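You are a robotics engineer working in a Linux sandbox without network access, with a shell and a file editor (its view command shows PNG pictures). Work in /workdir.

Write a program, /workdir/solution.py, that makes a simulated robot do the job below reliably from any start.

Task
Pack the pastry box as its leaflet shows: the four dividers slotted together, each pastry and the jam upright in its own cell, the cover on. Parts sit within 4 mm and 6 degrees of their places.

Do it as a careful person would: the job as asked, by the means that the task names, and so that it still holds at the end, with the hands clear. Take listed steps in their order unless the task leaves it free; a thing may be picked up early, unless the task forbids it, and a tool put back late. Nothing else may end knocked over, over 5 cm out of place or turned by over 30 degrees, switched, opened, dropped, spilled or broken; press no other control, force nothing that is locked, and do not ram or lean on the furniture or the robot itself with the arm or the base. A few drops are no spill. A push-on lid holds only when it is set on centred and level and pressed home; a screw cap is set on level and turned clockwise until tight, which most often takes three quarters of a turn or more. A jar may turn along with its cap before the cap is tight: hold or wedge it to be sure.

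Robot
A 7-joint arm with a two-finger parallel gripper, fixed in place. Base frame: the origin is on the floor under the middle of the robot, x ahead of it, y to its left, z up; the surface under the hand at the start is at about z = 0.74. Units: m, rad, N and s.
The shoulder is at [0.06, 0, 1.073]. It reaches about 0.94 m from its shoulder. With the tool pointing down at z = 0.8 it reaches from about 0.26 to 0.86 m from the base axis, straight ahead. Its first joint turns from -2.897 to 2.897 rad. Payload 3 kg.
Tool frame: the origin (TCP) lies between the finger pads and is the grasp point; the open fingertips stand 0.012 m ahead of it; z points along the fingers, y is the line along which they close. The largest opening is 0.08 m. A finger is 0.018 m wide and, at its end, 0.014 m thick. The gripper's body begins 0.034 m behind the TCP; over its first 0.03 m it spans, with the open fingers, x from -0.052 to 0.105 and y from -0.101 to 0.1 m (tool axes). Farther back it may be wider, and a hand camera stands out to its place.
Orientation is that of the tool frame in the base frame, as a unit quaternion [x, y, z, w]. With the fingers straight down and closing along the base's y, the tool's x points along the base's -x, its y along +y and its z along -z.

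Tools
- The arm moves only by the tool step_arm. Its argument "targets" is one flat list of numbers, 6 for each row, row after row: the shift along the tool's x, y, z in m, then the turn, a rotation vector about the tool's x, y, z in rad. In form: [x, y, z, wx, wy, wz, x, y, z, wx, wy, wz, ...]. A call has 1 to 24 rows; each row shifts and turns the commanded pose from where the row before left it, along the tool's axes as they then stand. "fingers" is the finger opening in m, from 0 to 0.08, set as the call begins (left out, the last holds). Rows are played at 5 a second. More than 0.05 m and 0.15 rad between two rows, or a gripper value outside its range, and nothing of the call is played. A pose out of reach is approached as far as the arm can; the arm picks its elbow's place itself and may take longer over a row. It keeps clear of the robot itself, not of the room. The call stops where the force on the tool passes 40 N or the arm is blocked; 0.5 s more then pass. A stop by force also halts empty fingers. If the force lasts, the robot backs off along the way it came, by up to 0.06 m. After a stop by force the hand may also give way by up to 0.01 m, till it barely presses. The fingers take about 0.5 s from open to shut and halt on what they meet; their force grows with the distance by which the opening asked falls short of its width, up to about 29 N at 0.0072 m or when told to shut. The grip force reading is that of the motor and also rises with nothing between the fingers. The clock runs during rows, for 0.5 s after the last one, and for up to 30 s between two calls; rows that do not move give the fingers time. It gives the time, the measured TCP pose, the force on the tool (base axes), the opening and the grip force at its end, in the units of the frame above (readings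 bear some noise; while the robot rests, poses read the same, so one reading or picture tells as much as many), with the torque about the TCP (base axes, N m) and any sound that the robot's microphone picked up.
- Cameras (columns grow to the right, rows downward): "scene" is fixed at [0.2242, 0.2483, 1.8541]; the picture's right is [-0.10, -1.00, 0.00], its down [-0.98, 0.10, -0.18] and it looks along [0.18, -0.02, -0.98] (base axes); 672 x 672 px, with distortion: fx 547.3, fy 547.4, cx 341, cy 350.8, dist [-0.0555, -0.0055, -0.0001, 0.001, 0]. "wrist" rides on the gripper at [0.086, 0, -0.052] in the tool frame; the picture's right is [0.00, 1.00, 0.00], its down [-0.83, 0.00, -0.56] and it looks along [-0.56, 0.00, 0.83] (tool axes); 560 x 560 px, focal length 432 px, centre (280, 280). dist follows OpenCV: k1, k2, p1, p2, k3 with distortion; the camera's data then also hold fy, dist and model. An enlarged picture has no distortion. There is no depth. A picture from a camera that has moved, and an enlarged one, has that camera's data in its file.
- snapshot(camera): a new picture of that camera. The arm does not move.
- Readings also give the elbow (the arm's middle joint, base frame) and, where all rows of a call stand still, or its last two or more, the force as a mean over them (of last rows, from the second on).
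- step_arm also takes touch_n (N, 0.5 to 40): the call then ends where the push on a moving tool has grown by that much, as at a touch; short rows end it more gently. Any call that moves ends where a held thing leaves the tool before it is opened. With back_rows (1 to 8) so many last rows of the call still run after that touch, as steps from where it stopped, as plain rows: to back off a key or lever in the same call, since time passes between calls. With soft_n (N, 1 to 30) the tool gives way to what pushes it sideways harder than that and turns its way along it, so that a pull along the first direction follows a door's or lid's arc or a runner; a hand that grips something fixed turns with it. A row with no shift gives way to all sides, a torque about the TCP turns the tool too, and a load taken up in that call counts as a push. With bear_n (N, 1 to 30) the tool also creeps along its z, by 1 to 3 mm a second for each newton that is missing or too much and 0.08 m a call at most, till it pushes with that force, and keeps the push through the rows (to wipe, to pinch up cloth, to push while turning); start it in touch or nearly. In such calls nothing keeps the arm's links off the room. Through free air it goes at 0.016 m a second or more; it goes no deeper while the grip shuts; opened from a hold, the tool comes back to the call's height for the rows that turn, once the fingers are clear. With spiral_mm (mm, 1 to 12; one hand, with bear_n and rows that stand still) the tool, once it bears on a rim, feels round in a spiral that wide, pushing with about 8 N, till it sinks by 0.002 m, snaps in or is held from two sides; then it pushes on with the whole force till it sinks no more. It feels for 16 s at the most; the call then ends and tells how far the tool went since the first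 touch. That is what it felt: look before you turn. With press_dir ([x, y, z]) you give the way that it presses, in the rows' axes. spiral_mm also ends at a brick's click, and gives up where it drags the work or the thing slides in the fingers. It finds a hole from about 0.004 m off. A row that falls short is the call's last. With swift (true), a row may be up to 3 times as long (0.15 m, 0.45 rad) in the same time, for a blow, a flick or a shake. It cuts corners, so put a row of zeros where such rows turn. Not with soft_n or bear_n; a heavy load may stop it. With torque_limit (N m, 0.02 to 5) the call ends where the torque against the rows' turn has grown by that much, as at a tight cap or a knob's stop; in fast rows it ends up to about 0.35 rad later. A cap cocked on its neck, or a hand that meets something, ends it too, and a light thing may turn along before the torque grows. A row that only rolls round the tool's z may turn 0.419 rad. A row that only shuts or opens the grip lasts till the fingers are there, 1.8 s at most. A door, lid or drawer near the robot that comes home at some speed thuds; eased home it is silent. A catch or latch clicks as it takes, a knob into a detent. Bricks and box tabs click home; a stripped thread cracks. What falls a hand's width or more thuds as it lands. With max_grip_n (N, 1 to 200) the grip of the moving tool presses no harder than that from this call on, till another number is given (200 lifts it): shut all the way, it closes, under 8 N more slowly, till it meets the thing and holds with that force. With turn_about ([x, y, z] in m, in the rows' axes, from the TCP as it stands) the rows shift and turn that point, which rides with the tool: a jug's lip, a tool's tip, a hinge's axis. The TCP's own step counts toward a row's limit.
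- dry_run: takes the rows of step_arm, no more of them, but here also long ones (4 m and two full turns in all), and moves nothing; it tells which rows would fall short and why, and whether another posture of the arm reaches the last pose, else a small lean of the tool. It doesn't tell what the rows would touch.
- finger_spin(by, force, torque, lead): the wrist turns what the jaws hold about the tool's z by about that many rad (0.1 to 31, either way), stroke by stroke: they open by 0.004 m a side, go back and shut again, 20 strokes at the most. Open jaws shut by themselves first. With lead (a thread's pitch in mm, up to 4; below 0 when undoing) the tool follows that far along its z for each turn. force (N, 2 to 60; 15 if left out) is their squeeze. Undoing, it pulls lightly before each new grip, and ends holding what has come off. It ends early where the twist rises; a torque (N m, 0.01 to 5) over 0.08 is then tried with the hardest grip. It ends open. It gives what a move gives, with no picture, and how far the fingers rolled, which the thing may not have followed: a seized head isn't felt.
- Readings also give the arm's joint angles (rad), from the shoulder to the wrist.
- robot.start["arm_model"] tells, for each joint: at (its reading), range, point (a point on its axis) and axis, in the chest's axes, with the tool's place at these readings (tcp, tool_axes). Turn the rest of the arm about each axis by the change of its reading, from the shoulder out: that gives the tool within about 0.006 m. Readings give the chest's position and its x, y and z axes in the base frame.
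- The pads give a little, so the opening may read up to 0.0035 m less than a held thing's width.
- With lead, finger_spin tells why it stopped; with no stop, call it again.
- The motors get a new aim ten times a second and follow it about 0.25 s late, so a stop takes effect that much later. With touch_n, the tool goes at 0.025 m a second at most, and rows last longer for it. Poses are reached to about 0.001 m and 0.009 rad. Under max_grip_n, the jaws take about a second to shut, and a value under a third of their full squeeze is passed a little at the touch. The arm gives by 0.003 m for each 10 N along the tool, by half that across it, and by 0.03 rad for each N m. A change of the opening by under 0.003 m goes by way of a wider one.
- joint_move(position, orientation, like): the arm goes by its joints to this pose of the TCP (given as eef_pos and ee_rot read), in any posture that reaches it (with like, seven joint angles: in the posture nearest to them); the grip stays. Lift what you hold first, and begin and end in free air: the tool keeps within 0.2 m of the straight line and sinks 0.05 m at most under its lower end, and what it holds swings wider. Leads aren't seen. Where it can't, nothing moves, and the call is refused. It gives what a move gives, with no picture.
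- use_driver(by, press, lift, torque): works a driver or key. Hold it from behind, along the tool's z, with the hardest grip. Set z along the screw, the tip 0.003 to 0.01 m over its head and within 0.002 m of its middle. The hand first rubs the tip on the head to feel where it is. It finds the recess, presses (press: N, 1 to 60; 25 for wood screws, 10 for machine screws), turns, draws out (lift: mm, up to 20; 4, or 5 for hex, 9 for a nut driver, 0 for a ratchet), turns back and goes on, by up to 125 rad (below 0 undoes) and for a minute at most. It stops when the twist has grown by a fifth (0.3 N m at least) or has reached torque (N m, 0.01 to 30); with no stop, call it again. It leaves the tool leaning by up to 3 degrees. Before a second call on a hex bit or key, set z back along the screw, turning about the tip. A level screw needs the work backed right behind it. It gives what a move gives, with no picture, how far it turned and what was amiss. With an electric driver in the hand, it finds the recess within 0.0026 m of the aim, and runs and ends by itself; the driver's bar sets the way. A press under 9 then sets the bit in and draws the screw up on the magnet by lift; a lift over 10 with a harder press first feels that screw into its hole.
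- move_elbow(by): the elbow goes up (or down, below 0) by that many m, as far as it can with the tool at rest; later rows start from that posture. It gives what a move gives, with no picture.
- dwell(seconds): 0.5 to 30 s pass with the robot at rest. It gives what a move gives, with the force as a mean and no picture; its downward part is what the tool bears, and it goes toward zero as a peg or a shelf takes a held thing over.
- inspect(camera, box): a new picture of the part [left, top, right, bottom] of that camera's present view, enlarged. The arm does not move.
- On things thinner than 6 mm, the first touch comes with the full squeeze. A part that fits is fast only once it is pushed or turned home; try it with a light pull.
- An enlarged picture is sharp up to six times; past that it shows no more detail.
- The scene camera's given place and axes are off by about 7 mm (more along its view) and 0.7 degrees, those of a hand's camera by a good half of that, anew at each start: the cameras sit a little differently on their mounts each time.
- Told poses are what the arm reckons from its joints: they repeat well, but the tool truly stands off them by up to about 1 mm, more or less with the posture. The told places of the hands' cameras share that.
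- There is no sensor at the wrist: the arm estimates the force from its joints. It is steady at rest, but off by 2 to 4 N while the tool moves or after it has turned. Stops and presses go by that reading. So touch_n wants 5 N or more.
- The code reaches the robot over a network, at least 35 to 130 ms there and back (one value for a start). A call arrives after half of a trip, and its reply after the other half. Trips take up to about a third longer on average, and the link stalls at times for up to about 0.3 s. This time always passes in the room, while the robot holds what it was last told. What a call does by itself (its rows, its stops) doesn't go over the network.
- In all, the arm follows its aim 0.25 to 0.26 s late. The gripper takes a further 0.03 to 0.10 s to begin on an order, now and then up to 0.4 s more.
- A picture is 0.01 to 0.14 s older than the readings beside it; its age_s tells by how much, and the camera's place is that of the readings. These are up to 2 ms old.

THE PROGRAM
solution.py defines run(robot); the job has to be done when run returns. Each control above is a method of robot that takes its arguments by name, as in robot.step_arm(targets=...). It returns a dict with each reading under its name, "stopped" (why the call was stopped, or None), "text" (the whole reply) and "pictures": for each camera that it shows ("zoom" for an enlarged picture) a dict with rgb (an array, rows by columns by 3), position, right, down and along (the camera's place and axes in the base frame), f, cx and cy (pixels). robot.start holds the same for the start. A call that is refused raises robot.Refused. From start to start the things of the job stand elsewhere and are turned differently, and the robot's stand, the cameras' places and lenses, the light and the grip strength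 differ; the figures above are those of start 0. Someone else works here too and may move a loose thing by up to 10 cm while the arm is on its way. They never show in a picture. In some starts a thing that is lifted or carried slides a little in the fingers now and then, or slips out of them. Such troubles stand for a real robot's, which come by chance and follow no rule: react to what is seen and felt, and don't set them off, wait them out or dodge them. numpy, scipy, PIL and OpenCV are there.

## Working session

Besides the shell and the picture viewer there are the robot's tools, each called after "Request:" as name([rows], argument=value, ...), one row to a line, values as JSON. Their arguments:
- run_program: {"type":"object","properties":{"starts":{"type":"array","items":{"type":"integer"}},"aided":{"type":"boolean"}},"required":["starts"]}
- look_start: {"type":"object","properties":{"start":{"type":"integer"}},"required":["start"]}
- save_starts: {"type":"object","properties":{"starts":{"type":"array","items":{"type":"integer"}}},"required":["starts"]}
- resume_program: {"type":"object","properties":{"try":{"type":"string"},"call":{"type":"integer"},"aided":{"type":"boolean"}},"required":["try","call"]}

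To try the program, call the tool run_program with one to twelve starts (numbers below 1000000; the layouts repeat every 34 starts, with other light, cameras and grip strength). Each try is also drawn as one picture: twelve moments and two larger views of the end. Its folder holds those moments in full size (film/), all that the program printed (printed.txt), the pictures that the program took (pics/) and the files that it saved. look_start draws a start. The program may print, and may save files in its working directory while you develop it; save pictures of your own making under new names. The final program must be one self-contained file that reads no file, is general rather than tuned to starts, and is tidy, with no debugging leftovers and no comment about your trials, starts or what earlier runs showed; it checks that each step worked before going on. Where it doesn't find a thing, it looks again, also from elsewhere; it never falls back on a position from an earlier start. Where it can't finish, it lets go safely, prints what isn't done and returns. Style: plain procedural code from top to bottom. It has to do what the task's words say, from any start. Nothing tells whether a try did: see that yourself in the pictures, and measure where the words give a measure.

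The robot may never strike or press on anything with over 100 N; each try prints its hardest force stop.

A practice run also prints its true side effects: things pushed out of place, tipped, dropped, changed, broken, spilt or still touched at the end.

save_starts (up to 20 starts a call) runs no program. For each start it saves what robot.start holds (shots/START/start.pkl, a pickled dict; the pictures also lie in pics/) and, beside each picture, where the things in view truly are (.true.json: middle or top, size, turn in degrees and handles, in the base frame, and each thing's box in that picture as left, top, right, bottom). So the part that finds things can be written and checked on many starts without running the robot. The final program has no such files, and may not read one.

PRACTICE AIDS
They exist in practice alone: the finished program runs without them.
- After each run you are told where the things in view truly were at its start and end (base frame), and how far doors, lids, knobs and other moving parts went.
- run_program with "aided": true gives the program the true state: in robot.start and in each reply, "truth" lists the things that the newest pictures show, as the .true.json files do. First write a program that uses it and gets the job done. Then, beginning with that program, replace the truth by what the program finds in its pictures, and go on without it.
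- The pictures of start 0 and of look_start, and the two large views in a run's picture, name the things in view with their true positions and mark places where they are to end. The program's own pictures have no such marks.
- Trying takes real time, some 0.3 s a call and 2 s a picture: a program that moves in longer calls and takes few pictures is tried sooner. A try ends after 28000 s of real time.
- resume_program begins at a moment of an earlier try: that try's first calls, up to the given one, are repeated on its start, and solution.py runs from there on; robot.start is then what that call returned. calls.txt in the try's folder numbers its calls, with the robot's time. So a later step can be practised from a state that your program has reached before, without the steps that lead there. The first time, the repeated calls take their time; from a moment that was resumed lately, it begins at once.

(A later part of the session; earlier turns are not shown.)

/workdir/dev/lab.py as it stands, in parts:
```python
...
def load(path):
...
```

```bash
cd /workdir && cat dev/xlib.py; ls dev | tr '\n' ' '; for s in 0 16 18 21 25 22; do grep -m1 " fill 4 " runs/022_start$s/debug.txt; done; python - <<'EOF'
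import pickle,numpy as np
L=pickle.load(open('/workdir/runs/022_start10/calls.pkl','rb'))
print([ (j['range']) for j in L[0][2]['arm_model']['joints']] if 'joints' in L[0][2]['arm_model'] else L[0][2]['arm_model'])
print([u for u in L[280][2]['truth'] if 'jam' in u['name']])
EOF
```

```text
import os,re
np.set_printoptions(precision=1,suppress=True,linewidth=200)
NAMES={'pastry box':'box','box cover':'cover','pastry pan':'pan','leaflet':'leaflet','long divider':'long divider','short divider':'short divider','mini chocolate roll':'chocolate roll','mini cinnamon swirl':'swirl','mini croissant':'croissant','mini brioche':'brioche','mini jam pot':'jam'}
def true_things(truth):
    out=[]
    for t in truth:
        k=NAMES.get(t['name'])
        if not k: continue
        c=np.array(t['centre']); R=turn(np.radians(t['yaw'])*Z)
        if k in DIVIDERS:
            P=pose(c,R@turn(np.pi/2*X) if 45<t['tilt']<135 else R)
        elif k=='leaflet': P=pose([c[0],c[1],.74]-R[:,1]*.0965,R)@MODELS[k].rests[0]
        else: P=pose([c[0],c[1],t['foot_top_z'][0]],R)
        out.append(new_thing(k,P))
    S=sorted([t for t in out if t.kind=='short divider'],key=lambda t:np.hypot(t.pose[0,3]-.06,t.pose[1,3]))
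    if len(S)==2 and abs(spread(S[0].pose,S[1].pose)-.03)<.003 and S[0].pose[2,3]<.7525:
        y=unit(S[1].pose[:3,3]-S[0].pose[:3,3]); a=bearing(S[0].pose[:3,0]); y2=level(a+np.pi/2)
        if y2@y<0: y2=-y2
        c=(S[0].pose[:3,3]+S[1].pose[:3,3])/2-.03*y2; c[2]=.74
        out.append(new_thing('rack',pose(c,np.c_[np.cross(y2,Z),y2,Z])))
    return out

def xjob(robot):
    job=SimpleNamespace(robot=robot,reading=robot.start,gap=.08,held=None,hold=None,things=[],lost=[],contents=[],mistakes=[],side=.8,mount=MOUNT,doubt=.001,table=.74,neutral=.17)
    job.tool=measured(job); job.things=true_things([t for t in robot.start['truth'] if not(t['name']=='leaflet' and t['centre'][0]<0.3 and t['centre'][1]>.9)])
    m=re.search(r'start(\d+)',os.getcwd()); job.number=int(m.group(1)) if m else None
    return job
def nearest(job,name,p):
    return min([t for t in job.reading['truth'] if name in t['name']],key=lambda t:np.linalg.norm(np.array(t['centre'])-p))
def snap(job,name):
    r=job.robot.snapshot(camera='wrist'); cv2.imwrite(name+'.png',r['pictures']['wrist']['rgb'][:,:,::-1]); return r
build.py cal1.py e2.py e3.py e4.py e5.py e6.py ed.py explib.py hook.py lab.py land.py mont.py pics.py replay.py slides.py slips.py sum.py t1.py t10.py t11.py t12.py t13.py t14.py t15.py t16.py t17.py t18.py t19.py t2.py t20.py t21.py t22.py t23.py t24.py t25.py t26.py t27.py t28.py t29.py t3.py t30.py t31.py t32.py t33.py t34.py t35.py t36.py t37.py t38.py t39.py t4.py t40.py t41.py t42.py t5.py t6.py t7.py t8.py t9.py tomo.py truth.py vis0.py x1.py x2.py x3.py x4.py xlib.py 152  278 fill 4 croissant ---------- real 370s
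152  285 fill 4 croissant ---------- real 403s
171  316 fill 4 croissant ---------- real 430s
139  272 fill 4 croissant ---------- real 386s
140  280 fill 4 croissant ---------- real 388s
155  298 fill 4 croissant ---------- real 407s
{'at': [1.13289, -0.44017, 0.48834, 2.63423, 0.2536, 0.91979, 1.42471], 'range': [[-2.86234, 2.86234], [-1.72788, 1.72788], [-2.86234, 2.86234], [0.10472, 3.03687], [-2.86234, 2.86234], [-0.57596, 3.12414], [-3.64774, 2.07694]], 'point': [[0.06, 0.0, 0.0], [0.06, 0.0, 0.0], [0.0029, -0.1219, 0.2859], [-0.0042, -0.0458, 0.3169], [0.0269, 0.3068, 0.1469], [0.0269, 0.3068, 0.1469], [0.0397, 0.3936, 0.0397]], 'axis': [[0.0, 0.0, 1.0], [-0.9057, 0.424, 0.0], [-0.1806, -0.3858, 0.9047], [-0.9798, -0.01, -0.1999], [0.116, 0.7855, -0.6079], [-0.9893, 0.1456, -0.0007], [0.0003, -0.0025, -1.0]], 'slides': [False, False, False, False, False, False, False], 'tcp': [0.0398, 0.3934, -0.0603], 'tool_axes': [[-1.0, 0.0, -0.0003], [0.0, 1.0, -0.0025], [0.0003, -0.0025, -1.0]]}
[{'name': 'mini jam pot', 'centre': [0.209, 0.383, 0.761], 'size': [0.04, 0.04, 0.042], 'yaw': -47.0, 'tilt': 0, 'foot_top_z': [0.74, 0.782]}]
```

```bash
cd /workdir && wc -l src/*.py && ls dev && ls runs | tail -30
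```

```text
   93 src/p1_geometry.py
  265 src/p2_models.py
  277 src/p3_vision.py
  281 src/p4_search.py
   72 src/p5_room.py
  254 src/p6_plans.py
  156 src/p7_motion.py
  152 src/p8_scene.py
  394 src/p9_job.py
 1944 total
build.py
cal1.py
e2.py
e3.py
e4.py
e5.py
e6.py
ed.py
explib.py
hook.py
lab.py
land.py
mont.py
pics.py
replay.py
slides.py
slips.py
sum.py
t1.py
t10.py
t11.py
t12.py
t13.py
t14.py
t15.py
t16.py
t17.py
t18.py
t19.py
t2.py
t20.py
t21.py
t22.py
t23.py
t24.py
t25.py
t26.py
t27.py
t28.py
t29.py
t3.py
t30.py
t31.py
t32.py
t33.py
t34.py
t35.py
t36.py
t37.py
t38.py
t39.py
t4.py
t40.py
t41.py
t42.py
t5.py
t6.py
t7.py
t8.py
t9.py
tomo.py
truth.py
vis0.py
x1.py
x2.py
x3.py
x4.py
xlib.py
020_start0
020_start10
020_start17
020_start23
020_start3
020_start4
020_start7
020_start8
021_start0
021_start10
021_start11
021_start12
021_start14
021_start15
021_start16
021_start18
021_start19
021_start23
021_start3
021_start4
022_start0
022_start10
022_start16
022_start18
022_start20
022_start21
022_start22
022_start24
022_start25
022_start26
```

```bash
cd /workdir && cat src/p1_geometry.py src/p2_models.py
```

```text
"""Packs the pastry box: long dividers, short dividers, three rows of pastries, cover.

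Everything is found with the hand camera, by fitting models of the things to the edges in its
pictures. Lengths are in metres, but the models' tables are written in millimetres.
"""
import functools
import itertools
from types import SimpleNamespace

import cv2
import numpy as np
from scipy import ndimage
from scipy.spatial import ConvexHull
from scipy.spatial.transform import Rotation

MM = 0.001
X, Y, Z = np.eye(3)
CORNERS = np.array(list(itertools.product((-1, 1), repeat=3)))


# ---------------------------------------------------------------- geometry

def turn(vector):
    return Rotation.from_rotvec(vector).as_matrix()


def turn_of(axes):
    return Rotation.from_matrix(axes).as_rotvec()


def pose(place=(0, 0, 0), axes=np.eye(3)):
    matrix = np.eye(4)
    matrix[:3, :3], matrix[:3, 3] = axes, place
    return matrix


def inverse(frame):
    return pose(-frame[:3, :3].T @ frame[:3, 3], frame[:3, :3].T)


def apply(frame, points):
    return np.asarray(points) @ frame[:3, :3].T + frame[:3, 3]


def shifted(frame, shift):
    return pose(frame[:3, 3] + shift, frame[:3, :3])


def turned_round(frame):
    return pose(frame[:3, 3], turn(np.pi * Z) @ frame[:3, :3])


def between(a, b, share):
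    axes = turn(turn_of(a[:3, :3])) @ turn(share * turn_of(a[:3, :3].T @ b[:3, :3]))
    return pose(a[:3, 3] + share * (b[:3, 3] - a[:3, 3]), axes)


def unit(vectors):
    return vectors / np.maximum(np.linalg.norm(vectors, axis=-1, keepdims=True), 1e-12)


def wrap(angle, period=2 * np.pi):
    return (angle + period / 2) % period - period / 2


def bearing(vector):
    return np.arctan2(vector[1], vector[0])


def level(angle):
    return np.array([np.cos(angle), np.sin(angle), 0.0])


def apart(a, b):
    """Distance and angle between two poses."""
    return np.linalg.norm(a[:3, 3] - b[:3, 3]), np.linalg.norm(turn_of(a[:3, :3].T @ b[:3, :3]))


def spread(a, b):
    """Distance between two poses as seen from above."""
    return np.linalg.norm(a[:2, 3] - b[:2, 3])


def swing(a, b):
    """The shortest turn that takes direction a to direction b."""
    axis = np.cross(a, b)
    return turn(unit(axis) * np.arctan2(np.linalg.norm(axis), a @ b))


def corners(frame, blocks):
    return apply(frame, (blocks[:, None, :3] + CORNERS * blocks[:, None, 3:]).reshape(-1, 3))


# ---------------------------------------------------------------- models of the things

# How brightness, redness and yellowness change across an edge, from the thing outward:
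# three weights for the signed changes, three for changes either way.
GREEN, BRIGHT, DARK, BAKED, PLAIN = range(5)
CONTRASTS = np.array([[0.2, 1.0, 0.0, 0.0, 0.0, 0.0],
                      [-1.0, 0.0, 0.0, 0.0, 0.0, 0.0],
                      [1.0, 0.0, 0.0, 0.0, 0.0, 0.0],
                      [0.0, -1.0, -0.15, 0.3, 0.0, 0.0],
                      [0.0, 0.0, 0.0, 0.8, 0.8, 0.1]], np.float32)
IS_GREEN, IS_BROWN, IS_PALE = range(3)

TABLE = 0.74
FLOOR = 3 * MM
INSIDE = np.array([93, 78]) * MM
CELL = np.array([63, 53, 0]) * MM
LARGE = ("leaflet", "box", "cover", "pan", "rack")
DIVIDERS = ("long divider", "short divider")
PASTRIES = ("croissant", "swirl", "chocolate roll", "brioche", "jam")
ROWS = (("croissant", "swirl", "chocolate roll"),
        ("brioche", "jam", "brioche"),
        ("chocolate roll", "swirl", "croissant"))
COUNTS = {"leaflet": 1, "box": 1, "cover": 1, "pan": 1, "rack": 1, "long divider": 2, "short divider": 2,
          "croissant": 2, "swirl": 2, "chocolate roll": 2, "brioche": 2, "jam": 1}

# How far a divider's slots are from its middle, and whether they open upward or downward in the box.
SLOTS = {"long divider": (31.5, 1), "short divider": (26.5, -1)}

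# Spots of the print that are lighter than the spots half a turn from them.
PRINTS = {"box": [(x, 0, 3) for x in (-64.5, -54, -38, -10.5, 59.5, 70)] + [(17, 51, 3), (17, -53, 3)],
          "cover": [(x, -59, 49.3) for x in range(-30, 31, 2)] + [(x, -34, 49.3) for x in range(-64, 65, 4)]}

# A pastry's top: its height, and the ranges of how deep its dark lines are and of how red it is.
TOPS = {"croissant": (27, (0.08, 0.45), (0.28, 0.75)), "chocolate roll": (29, (0.2, 3), (0.28, 0.75)),
        "swirl": (29, (0.22, 3), (0.14, 0.47)), "brioche": (28, (0.04, 0.35), (0.42, 0.85)),
        "jam": (42, (0.001, 0.05), (-0.12, 0.42))}


def edge(a, b, out, contrast, step=7):
    """Rows of (point, tangent, outward direction, contrast) along a straight edge."""
    a, b = np.array(a, float), np.array(b, float)
    count = max(1, round(np.linalg.norm(b - a) / step))
    return [np.r_[(a + (b - a) * (i + 0.5) / count) * MM, unit(b - a), out, contrast]
            for i in range(count)]


def outline(x, y, z, contrast, corner=0, side=1, step=7):
    """The four edges of a level rectangle with these half sizes."""
    rows = []
    for s in (-1, 1):
        rows += edge((s * x, corner - y, z), (s * x, y - corner, z), side * s * X, contrast, step)
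        rows += edge((corner - x, s * y, z), (x - corner, s * y, z), side * s * Y, contrast, step)
    return rows


def curve(points, contrast, side=1):
    """Edge rows along a chain of points; outward is to its right, seen from above."""
    points = np.array(points, float)
    return [edge(a, b, side * unit(np.cross(b - a, Z)), contrast, 1e3)[0]
            for a, b in zip(points, points[1:])]


def ring(radius, z, count=32):
    return [radius * level(a) + z * Z for a in np.linspace(0, 2 * np.pi, count + 1)]


def slice_across(x, middle, width, height, slant=0):
    """A cross section of a rolled pastry: round above, flattened below."""
    angles = np.linspace(0, 2 * np.pi, 24, endpoint=False)
    rise = np.where(np.sin(angles) > 0, 0.62, 0.48) * np.sin(angles)
    across = width * np.cos(angles)
    return np.c_[x + slant * across, middle + across, height * np.maximum(0.38 + rise, 0)]


def patch(xs, ys, z, colour, weight):
    """Rows of (point, colour, weight) over an area that has this colour, or lacks it."""
    return [(x * MM, y * MM, z * MM, colour, weight / (len(xs) * len(ys))) for x in xs for y in ys]


def baked(x, y, z):
    """A brown top of these half sizes, with nothing brown close around it."""
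    inside = [(k * x * np.cos(a) * MM, k * y * np.sin(a) * MM, z * MM, IS_BROWN, 0.6 / 16)
              for k in (0.3, 0.7) for a in np.arange(8) * np.pi / 4]
    return inside + [((x + 14) * np.cos(a) * MM, (y + 14) * np.sin(a) * MM, z * MM, IS_BROWN, -0.4 / 12)
                     for a in np.arange(12) * np.pi / 6]


def model(blocks, edges=(), patches=(), lumps=(), rests=(np.eye(4),), period=np.pi, slack=0.4):
    """Blocks (middle, half size) fill a thing's room; lumps are convex pieces of its outline."""
    blocks = np.array(blocks, float) * MM
    return SimpleNamespace(blocks=blocks, edges=np.array(edges).reshape(-1, 10),
                           patches=np.array(patches).reshape(-1, 5),
                           lumps=[(np.vstack(points) * MM, contrast) for points, contrast in lumps],
                           rests=rests, period=period, slack=slack * MM,
                           size=np.max(np.abs(blocks[:, :2]) + blocks[:, 3:5]))


def box_model():
    edges = outline(96, 81, 24.5, BRIGHT, 3) + outline(93, 78, 24.5, BRIGHT, 3, -1)
    edges += outline(102, 87, 1.8, GREEN, 3)
    blocks = [(0, 0, 1, 102, 87, 1)]
    for s in (-1, 1):
        blocks += [(s * 94.5, 0, 12.35, 1.5, 81, 12.35), (0, s * 79.5, 12.35, 96, 1.5, 12.35)]
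        for e in (-1, 1):
            edges += edge((s * 31.5 + e * 0.8, -76, 3), (s * 31.5 + e * 0.8, 76, 3), e * X, DARK)
            edges += edge((-90, s * 26.5 + e * 0.8, 3), (90, s * 26.5 + e * 0.8, 3), e * Y, DARK)
    patches = patch((-63, 0, 63), (-67, -39, -13, 13, 39, 67), 3, IS_PALE, 0.3)
    return model(blocks, edges, patches)


def cover_model():
    edges = outline(100, 85, 49.3, GREEN, 3) + outline(100, 85, 0, GREEN, 3, step=14)
    edges += outline(90, 75, 49.3, BRIGHT, 10) + outline(88, 73, 49.3, BRIGHT, 10, -1)
    for x, y in itertools.product((-100, 100), (-85, 85)):
        edges += edge((x, y, 3), (x, y, 46), (x / 100, y / 85, 0), GREEN)
    patches = patch((-75, -50, 50, 75), (-62, -15, 15, 62), 49.3, IS_GREEN, 0.6)
    return model([(0, 0, 24.6, 100, 85, 24.6), (0, 0, 63.6, 40, 2.5, 14.4)], edges, patches)


def pan_model():
    edges = outline(121.7, 134.7, 23.3, PLAIN, 25) + outline(117.5, 130.5, 24, BRIGHT, 25, -1)
    edges += outline(107.5, 120.5, 1.5, PLAIN, 20, step=14)
    blocks = []
    for s in (-1, 1):
        for x, z, wide, high in ((119.7, 22, 2.2, 1.5), (116.2, 16, 2.2, 5), (111.8, 6.5, 2.5, 5)):
            blocks += [(s * x, 0, z, wide, x + 1, high), (0, s * (x + 13), z, x - 12, wide, high)]
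        blocks += [(s * 111.5, e * 124.5, 17, 5.5, 5.5, 7) for e in (-1, 1)]
    return model(blocks, edges, slack=0.8)


def rack_model():
    edges, blocks = [], [(0, 0, 1, 68, 62, 1)]
    for s in (-1, 1):
        edges += edge((-55, s * 62, 1.5), (55, s * 62, 1.5), s * Y, BAKED)
        for low, high in ((-62, -47), (-43, -17), (-13, 13), (17, 43), (47, 62)):
            blocks.append((s * 62, (low + high) / 2, 4, 6, (high - low) / 2, 4))
            edges += edge((s * 68, low, 8), (s * 68, high, 8), s * X, PLAIN, 5)
            edges += edge((s * 56, low, 8), (s * 56, high, 8), -s * X, PLAIN, 5)
            edges += edge((s * 56, low, 8), (s * 68, low, 8), -Y, PLAIN)
            edges += edge((s * 56, high, 8), (s * 68, high, 8), Y, PLAIN)
    patches = patch((-62, -20, 20, 62), (-56, -30, 0, 30, 56), 4, IS_BROWN, 0.7)
    patches += patch((-40, 0, 40), (-70, 70), 4, IS_BROWN, -0.2)
    patches += patch((-77, 77), (-30, 0, 30), 4, IS_BROWN, -0.2)
    return model(blocks, edges, patches, slack=0.6)


def leaflet_model():
    """The board's own frame: the middle of its foot, with y running up its face."""
    edges = edge((-205, 0, 0), (205, 0, 0), -Y, BRIGHT)
    for s in (-1, 1):
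        edges += edge((s * 210, 5, 0), (s * 210, 290, 0), s * X, BRIGHT)
    patches = patch((-190, -160, -20, 20, 170, 190), (15, 30), 0, IS_PALE, 0.3)
    patches += patch((-115, -100, -85, 80, 100, 120), (35, 50), 0, IS_GREEN, 0.6)
    patches += patch((-180, -20, 20, 180), (35, 50), 0, IS_GREEN, -0.6)
    return model([(0, 155, -12, 210, 155, 12)], edges, patches,
                 rests=[pose(axes=turn(np.radians(60) * X))], period=2 * np.pi, slack=0.8)


def divider_model(half, slot, slotted):
    """Its frame is at its middle, upright as in the box."""
    edges = []
    for s, e in itertools.product((-1, 1), (-1, 1)):
        spans = [(3 - half, half - 3)]
        if e == slotted:
            spans = [(3 - half, -slot - 4), (4 - slot, slot - 4), (slot + 4, half - 3)]
        for low, high in spans:
            edges += edge((low, s * 1.5, e * 10), (high, s * 1.5, e * 10), s * Y + e * Z, PLAIN)
        edges += edge((e * half, s * 1.5, -6), (e * half, s * 1.5, 9), e * X + s * Y, PLAIN, 3)
        edges += (5 - 2 * s) * edge((e * half, -1.5, s * 10), (e * half, 1.5, s * 10), e * X + s * Z, PLAIN)
        for side in (-1, 1):
            x = e * slot + side * 1.7
            edges += edge((x, s * 1.5, slotted), (x, s * 1.5, slotted * 7), s * Y - side * X, PLAIN, 3)
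        if slotted > 0:
            x = e * slot + s * 3.5
            edges += 2 * edge((x, -1.5, 10), (x, 1.5, 10), Z - s * X, PLAIN)
    patches = patch(np.linspace(12 - half, half - 12, 14), [0], 9, IS_BROWN, 0.5)
    patches += patch((3 - half, 7 - half, half - 7, half - 3), [0], 9, IS_BROWN, 0.4)
    patches += patch((-half - 9, -half - 4, half + 4, half + 9), [0], 9, IS_BROWN, -0.35)
    rests = [pose(10 * MM * Z), pose(1.5 * MM * Z, turn(np.pi / 2 * X))]
    return model([(0, 0, 0, half, 1.5, 10)], edges, patches, rests=rests)


def croissant_model():
    bands = ((6.1, 0.07, 0, 18.7, 31.2, 1), (11.3, 0.08, 0.5, 15.1, 26.5, 1.08), (16.5, 0.14, 1.6, 11.7, 20, 1.11),
             (20, 0.16, 3, 8.2, 16.3, 1.18), (23.5, 0.05, 4.8, 5.3, 10.8, 1.25), (27, 0, 7.3, 1.6, 5.3, 2.4))
    lumps, edges, near, lean = [], [], 0, 0
    for far, slant, middle, width, height, taper in bands:
        outer = slice_across(far, middle, width, height, slant)
        inner = slice_across(near, middle - 0.3 * (taper - 1) * width, taper * width, taper * height, lean)
        for s in (-1, 1):
            lumps.append(([inner * (s, 1, 1), outer * (s, 1, 1)], BAKED))
            edges += curve(outer[1:12] * (s, 1, 1), PLAIN) if far < 21 else []
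        near, lean = far, slant
    blocks = [(0, 0, 12, 7, 17, 12), (0, 0, 15, 7, 10, 15), (0, 1, 9, 16, 11, 9), (0, 5, 4, 25, 5, 4)]
    return model(blocks, edges, baked(23, 17, 18), lumps, period=2 * np.pi, slack=0.75)


def roll_model():
    sections = ((0, 1), (10, 0.99), (17, 0.94), (21, 0.85), (23.7, 0.62))
    lumps = [([slice_across(s * x, 0, 18.8 * k, 31 * k) + 13 * (1 - k) * Z
               for x, k in sections for s in (-1, 1)], BAKED)]
    edges = []
    for x, side in itertools.product((-11.7, 0, 11.7), (-1, 1)):
        stripe = slice_across(x + side * 1.0, 0, 19.1, 31.3)[3:10]
        edges += 2 * curve(stripe + 0.1 * stripe[:, 1:2] * X, DARK, -side)
    blocks = [(0, 0, 11, 22, 16.5, 11), (0, 0, 14.5, 20, 9, 14.5)]
    return model(blocks, edges, baked(24, 19, 18), lumps, slack=0.9)


def round_blocks(radius, low, high):
    return [(0, 0, (low + high) / 2, radius * a, radius * b, (high - low) / 2)
            for a, b in ((0.9, 0.44), (0.71, 0.71), (0.44, 0.9))]


def swirl_model():
    lumps = [([ring(r, z) for r, z in ((19, 0), (20.7, 5), (21, 15), (20.3, 26.5), (18, 29))], BAKED)]
    return model(round_blocks(21, 0, 28), curve(ring(19.5, 28.5, 24), PLAIN), baked(21, 21, 18), lumps, period=0, slack=0.9)


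def brioche_model():
    body = ((16.5, 0), (20.2, 13), (19.6, 17), (17, 21.5), (12.5, 25), (7, 27))
    knob = [ring(9.1 * np.cos(a), 30.8 + 8.2 * np.sin(a), 20) for a in np.linspace(-0.8, 1.4, 7)]
    lumps = [([ring(r, z) for r, z in body], BAKED), (knob, BAKED)]
    edges = curve(ring(19.8, 14.5, 24), BAKED)
    return model(round_blocks(20, 0, 17) + round_blocks(9, 17, 37), edges, baked(20, 20, 18), lumps,
                 period=0, slack=0.9)


def jam_model():
    lumps = [([ring(19, 0), ring(20, 2), ring(20, 30)], PLAIN),
             ([ring(19.5, 33), ring(19.5, 41), ring(18.6, 42)], PLAIN)]
    edges = curve(ring(19, 41.9, 24), PLAIN) + curve(ring(19.6, 33, 24), PLAIN)
    return model(round_blocks(20, 0, 41.5), edges, lumps=lumps, period=0, slack=0.7)


MODELS = {"box": box_model(), "cover": cover_model(), "pan": pan_model(), "rack": rack_model(),
          "leaflet": leaflet_model(),
          "long divider": divider_model(92, *SLOTS["long divider"]),
          "short divider": divider_model(77, *SLOTS["short divider"]),
          "croissant": croissant_model(), "chocolate roll": roll_model(), "swirl": swirl_model(),
          "brioche": brioche_model(), "jam": jam_model()}


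def new_thing(kind, where):
    """The tag, which comes first, makes two things equal only if they are the same."""
    return SimpleNamespace(tag=object(), kind=kind, pose=where, match=0.0, seen=0.0, origin=None, spoilt=[])


def is_upright(thing):
    return thing.pose[2, 2] > 0.97


def is_flat(thing):
    return thing.kind in DIVIDERS and abs(thing.pose[2, 1]) > 0.9


def finger_blocks(gap):
    blocks = []
    for s in (-1, 1):
        blocks += [(0, s * (gap / 2 + 7 * MM), 1.5 * MM, 9 * MM, 7 * MM, 10.5 * MM),
                   (0, s * (gap / 2 + 12 * MM), -13 * MM, 10 * MM, 8 * MM, 5 * MM),
                   (0, s * (gap / 2 + 17 * MM), -29 * MM, 10.5 * MM, 9.5 * MM, 11 * MM)]
    return np.array(blocks)
```

```bash
cd /workdir && cat src/p3_vision.py
```

```text
# ---------------------------------------------------------------- fitting models to pictures

MOUNT = pose((0.0864, 0, -0.0519), turn(-0.597 * Y) @ turn(np.pi / 2 * Z))
SLIDING = np.eye(6)[[0, 1, 5]]
FREE = np.eye(6)
GLARE = 5.25


def new_view(picture, tcp, gap):
    """A hand-camera picture with the tool pose at which it was taken."""
    told = Rotation.from_matrix(np.array([picture[k] for k in ("right", "down", "along")]).T).as_matrix()
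    light = cv2.GaussianBlur(picture["rgb"].astype(np.float32), (0, 0), 0.6) + 8
    red, green, blue = np.log(light).transpose(2, 0, 1)
    maps = np.dstack([(red + green) / 2, red - green, green - blue])
    return SimpleNamespace(tool=pose(tcp, told @ MOUNT[:3, :3].T), gap=gap, f=picture["f"],
                           centre=np.array([picture["cx"], picture["cy"]]) - 0.5,
                           maps=maps, usual=np.median(maps[:400:4, ::4], axis=(0, 1)))


def eye(job, view):
    return view.tool @ job.mount


def project(job, view, points):
    local = apply(inverse(eye(job, view)), points)
    return view.f * local[..., :2] / np.maximum(local[..., 2:], 1e-4) + view.centre


def sample(view, pixels):
    pixels = np.clip(pixels, -1, 2000).astype(np.float32)
    return cv2.remap(view.maps, pixels[..., 0], pixels[..., 1], cv2.INTER_LINEAR,
                     borderMode=cv2.BORDER_REPLICATE)


def behind(frame, blocks, points, camera):
    """Which points have one of these blocks between them and the camera."""
    start = apply(inverse(frame), points)[:, None] - blocks[:, :3]
    ray = (apply(inverse(frame), camera) - blocks[:, :3]) - start
    ray[np.abs(ray) < 1e-9] = 1e-9
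    a, b = (-blocks[:, 3:] - start) / ray, (blocks[:, 3:] - start) / ray
    return (np.maximum(np.minimum(a, b).max(2), 0) < np.minimum(np.maximum(a, b).min(2), 1)).any(1)


def grown(blocks, by):
    return blocks + np.r_[0, 0, 0, by, by, by]


def in_sight(job, view, points, thing=None):
    """Which points are in the picture and not hidden by the fingers or by other known things."""
    camera = eye(job, view)[:3, 3]
    pixels = project(job, view, points)
    clear = ((pixels > 4) & (pixels < np.array(view.maps.shape[1::-1]) - 5)).all(1)
    if clear.any():
        clear &= ~behind(view.tool, grown(finger_blocks(view.gap), job.doubt), points, camera)
        for other in job.things:
            if other is not thing and (np.linalg.norm(points[:, :2] - other.pose[:2, 3], axis=1).min()
                                       < 1.5 * MODELS[other.kind].size + 0.08):
                clear &= ~behind(other.pose, grown(MODELS[other.kind].blocks, -0.2 * MM), points, camera)
    return clear


def near_picture(job, view, thing):
    local = apply(inverse(eye(job, view)), thing.pose[:3, 3])
    return np.abs(local[:2]).max() < local[2] * view.centre[0] / view.f + 1.8 * MODELS[thing.kind].size


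def contours(job, thing, view):
    """The outlines of the thing's lumps in a view, as pixel polygons with their points in space."""
    found = []
    for points, contrast in MODELS[thing.kind].lumps:
        points = apply(thing.pose, points)
        pixels = project(job, view, points).astype(np.float32)
        order = cv2.convexHull(pixels, returnPoints=False)[:, 0]
        found.append((pixels[order], points[order], contrast))
    return found


def visible_edges(job, thing, view):
    """Edge rows of the thing, in the base frame, that the thing itself does not hide."""
    shape, camera = MODELS[thing.kind], eye(job, view)[:3, 3]
    rows = shape.edges.copy()
    rows[:, :3] = apply(thing.pose, rows[:, :3])
    rows[:, 3:9] = (rows[:, 3:9].reshape(-1, 3) @ thing.pose[:3, :3].T).reshape(-1, 6)
    rows = [rows[~behind(thing.pose, grown(shape.blocks, -0.3 * MM), rows[:, :3], camera)]]
    lumps = contours(job, thing, view)
    for polygon, points, contrast in lumps:
        loop = np.vstack([points, points[:1]])
        run = np.r_[0, np.cumsum(np.linalg.norm(np.cross(np.diff(loop, axis=0), unit(points - camera)), axis=1))]
        at = np.arange(0, run[-1], 2 * MM)
        spots, ahead, back = (np.c_[tuple(np.interp((at + d) % run[-1], run, loop[:, k]) for k in range(3))]
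                              for d in (0, 0.5 * MM, -0.5 * MM))
        tangent = unit(ahead - back)
        out = unit(np.cross(tangent, spots - camera))
        out *= np.sign(np.sum(out * (spots - points.mean(0)), axis=1, keepdims=True))
        beside = project(job, view, spots + 0.7 * MM * out)
        free = [not any(other is not polygon and cv2.pointPolygonTest(other, tuple(p), False) > 0
                        for other, _, _ in lumps) for p in beside]
        rows.append(np.c_[spots, tangent, out, np.full(len(at), contrast)][free])
    return np.vstack(rows)


def probe(job, thing, views, reach):
    """Looks across every visible edge of the thing for how strong an edge lies at each offset."""
    offsets = np.linspace(-reach, reach, 41)
    parts, share = [], 0
    for view in views:
        if not near_picture(job, view, thing):
            continue
        rows = visible_edges(job, thing, view)
        rays = rows[:, :3] - eye(job, view)[:3, 3]
        across = np.cross(rows[:, 3:6], unit(rays))
        keep = in_sight(job, view, rows[:, :3], thing) & (np.linalg.norm(across, axis=1) > 0.25)
        if not keep.any():
            continue
        share = max(share, keep.mean())
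        rows, across = rows[keep], unit(across[keep])
        across *= np.where(np.sum(across * rows[:, 6:9], axis=1, keepdims=True) < 0, -1, 1)
        grain = np.linalg.norm(rays[keep], axis=1) / view.f
        here = project(job, view, rows[:, :3])
        normal = (project(job, view, rows[:, :3] + MM * across) - here) / MM
        along = (project(job, view, rows[:, :3] + MM * rows[:, 3:6]) - here) * 0.7
        half = np.maximum(grain, max(reach / 16, MODELS[thing.kind].slack / 2))[:, None]
        change = 0
        for side, slide in itertools.product((-1, 1), (-1, 0, 1)):
            pixels = (here + slide * along)[:, None] + (offsets + side * half)[..., None] * normal[:, None]
            change = change + side * sample(view, pixels) / 3
        weights = CONTRASTS[rows[:, 9].astype(int)][:, None]
        strength = np.sum(np.dstack([change, np.abs(change)]) * weights, axis=2)
        parts.append((rows[:, :3], across, np.maximum(strength, 0), grain))
    if not parts:
        return None
    points, across, strength, grain = (np.concatenate(p) for p in zip(*parts))
    return SimpleNamespace(points=points, across=across, strength=strength, offsets=offsets, share=share,
                           noise=np.hypot(0.7 * grain, MODELS[thing.kind].slack))


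def peaks(found):
    """Offset and strength of the best edge near each probed point."""
    offsets, strength = found.offsets, found.strength
    best = np.argmax((strength * (1 - 0.6 * (offsets / offsets[-1]) ** 2))[:, 1:-1], axis=1) + 1
    near = np.abs(np.arange(len(offsets)) - best[:, None]) <= 4
    top = strength[np.arange(len(best)), best]
    mass = near * np.maximum(strength - 0.7 * top[:, None], 0) + 1e-9
    return mass @ offsets / mass.sum(1), top


def solve(slopes, offset, strength, noise, stiffness):
    """Robust least squares for the steps that bring the probed points onto their edges."""
    step = np.zeros(slopes.shape[1])
    for scale in (20, 6, 3, 1.5, 1, 1):
        miss = (offset - slopes @ step) / noise
        weight = strength ** 2 / (strength ** 2 + 0.01) / (1 + (miss / scale) ** 2) ** 2 / noise ** 2
        step = np.linalg.solve(slopes.T @ (slopes * weight[:, None]) + np.diag(stiffness),
                               slopes.T @ (weight * offset))
    return step


def vote(slopes, found):
    """The step, out of a grid of them, that puts the most points on an edge."""
    count, reach = slopes.shape[1], found.offsets[-1]
    ticks = {1: 33, 2: 25, 3: 13, 4: 7}.get(count, 5)
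    steps = np.array(list(itertools.product(np.linspace(-1, 1, ticks), repeat=count))) * 0.75 * reach
    worth = ndimage.maximum_filter1d(found.strength / (found.strength + 0.15), 2 * (12 // ticks) + 1, axis=1)
    worth = ndimage.gaussian_filter1d(worth, 1.0, axis=1)
    pick = np.arange(0, len(worth), 1 + len(worth) // 700)
    index = np.clip(np.rint(steps @ slopes[pick].T * (20 / reach) + 20).astype(int), 0, 40)
    return steps[np.argmax(worth[pick, index].mean(1) - 0.01 * np.sum((steps / reach) ** 2, axis=1))]


def slopes_of(found, origin):
    return np.c_[found.across, np.cross(found.points - origin, found.across)]


def moved(frame, twist, origin):
    axes = turn(twist[3:])
    return pose(origin + twist[:3] + axes @ (frame[:3, 3] - origin), axes @ frame[:3, :3])


def fit(job, thing, views, reach=4 * MM, ways=SLIDING, origin=None):
    """Moves the thing, in the given ways, onto the pictures' edges; notes how well it matches."""
    shape = MODELS[thing.kind]
    if not shape.period and thing.pose[2, 2] ** 2 > 0.99 and ways is SLIDING:
        ways = ways[:2]
    ways = ways * np.repeat([1, 1 / shape.size], 3)
    thing.match = thing.seen = 0.0
    fine = 2
    while fine >= 0:
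        least = max(1.5 * MM, 2.5 * shape.slack)
        found = probe(job, thing, views, max(reach, least))
        if found is None or len(found.points) < 10:
            return thing
        centre = thing.pose[:3, 3] if origin is None else origin
        slopes = slopes_of(found, centre) @ ways.T
        if reach > least:
            thing.pose = moved(thing.pose, vote(slopes, found) @ ways, centre)
            reach *= 0.45
        else:
            if fine and len(ways):
                step = solve(slopes, *peaks(found), found.noise, np.full(len(ways), MM ** -2))
                thing.pose = moved(thing.pose, step @ ways, centre)
            fine -= 1
    offset, strength = peaks(found)
    hits = np.minimum(strength / 0.12, 1) * np.exp(-0.5 * (offset / found.noise) ** 2)
    telling = (found.across @ thing.pose[:3, :3][:, np.abs(thing.pose[2, :3]) < 0.75]) ** 2
    thing.match = np.sqrt(hits.mean() * np.min(hits @ telling / (telling.sum(0) + 1)))
    thing.seen = found.share
    return thing


def likeness(job, thing, views):
    """From 0 to 1, how well the top of a pastry has the dark lines and the redness of its kind."""
    height, lines, redness = TOPS[thing.kind]
    steps = np.arange(-12, 13)
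    spots = apply(thing.pose, np.dstack([*np.meshgrid(steps, steps), np.full((25, 25), height)]) * MM)
    views = [view for view in views if in_sight(job, view, spots[::8, ::8].reshape(-1, 3), thing).mean() > 0.9]
    if not views or thing.pose[2, 2] < 0.9:
        return 0.85
    view = max(views, key=lambda view: unit(eye(job, view)[:3, 3] - thing.pose[:3, 3])[2]
               - 3 * max(0, np.median(sample(view, project(job, view, spots))[..., 0]) - GLARE))
    light, red, yellow = sample(view, project(job, view, spots)).transpose(2, 0, 1)
    depth = max(np.percentile(ndimage.grey_closing(light, (5, 5)) - light, 90), 0.002)
    red = np.median(red) - job.neutral
    pale = max(0, 0.3 - np.median(yellow) + view.usual[2])
    return np.exp(-np.linalg.norm([np.log(depth / np.clip(depth, *lines)), (red - np.clip(red, *redness)) / 0.2, pale / 0.4]))


def read_heading(job, thing, views):
    """Turns the box or the cover half round if its print shows that it faces the other way."""
    spots, lighter = np.array(PRINTS[thing.kind]) * MM, 0
    for view in views:
        pair = apply(thing.pose, np.array([spots, spots * (-1, -1, 1)]))
        light = sample(view, project(job, view, pair))[..., 0]
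        lighter += np.sum((light[0] - light[1])[in_sight(job, view, pair[0], thing)
                                                & in_sight(job, view, pair[1], thing)])
    if lighter < 0:
        thing.pose = turned_round(thing.pose)


def read_slots(job, thing, views):
    """Turns a flat divider half round if its slots show along its other edge."""
    slot, side = SLOTS[thing.kind]
    spots = np.array([[(s * slot + aside, 0, side * z) for s in (-1, 1) for z in (3, 5, 7)]
                      for aside in (0, -6, 6)]) * MM
    clearer = 0
    for view in views:
        pair = np.array([apply(frame, spots) for frame in (thing.pose, turned_round(thing.pose))])
        if in_sight(job, view, pair.reshape(-1, 3), thing).mean() > 0.7:
            own, other = (sample(view, project(job, view, points)) for points in pair)
            clearer += np.abs(own[0] - own[1:].mean(0)).sum() - np.abs(other[0] - other[1:].mean(0)).sum()
    if clearer < 0:
        thing.pose = turned_round(thing.pose)


def calibrate(job, box, views):
    """Finds how the camera sits on its mount, and the counter's height, from views of the box."""
    twins = [fit(job, new_thing("box", box.pose), [view], 14 * MM) for view in views]
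    pairs = [(view, twin.pose) for view, twin in zip(views, twins) if twin.match > 0.2 and twin.seen > 0.35]
    if len(pairs) < 5:
        return 0
    for stage in range(7):
        slopes, parts = [], []
        for view, start in pairs:
            found = probe(job, new_thing("box", start), [view], (3 if stage < 3 else 1.5) * MM)
            lag = np.sum((apply(box.pose @ inverse(start), found.points) - found.points) * found.across, axis=1)
            camera = eye(job, view)
            own = slopes_of(found, camera[:3, 3]).reshape(-1, 3) @ camera[:3, :3]
            slopes.append(np.c_[slopes_of(found, box.pose[:3, 3])[:, [0, 1, 2, 5]], -own.reshape(-1, 6)])
            offset, strength = peaks(found)
            parts.append((offset - lag, strength, found.noise))
        step = solve(np.vstack(slopes), *(np.concatenate(p) for p in zip(*parts)), np.full(10, 1e4))
        box.pose = moved(box.pose, np.r_[step[:3], 0, 0, step[3]], box.pose[:3, 3])
        job.mount = job.mount @ pose(step[4:7], turn(step[7:]))
        agree = [fit(job, new_thing("box", box.pose), [view], 0, FREE[:0]).match for view, _ in pairs]
        pairs = [(view, box.pose) for (view, _), match in zip(pairs, agree)
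                 if stage != 3 or match > 0.7 * np.median(agree)]
    job.table = box.pose[2, 3]
    return sum(match > 0.55 for match in agree)
```

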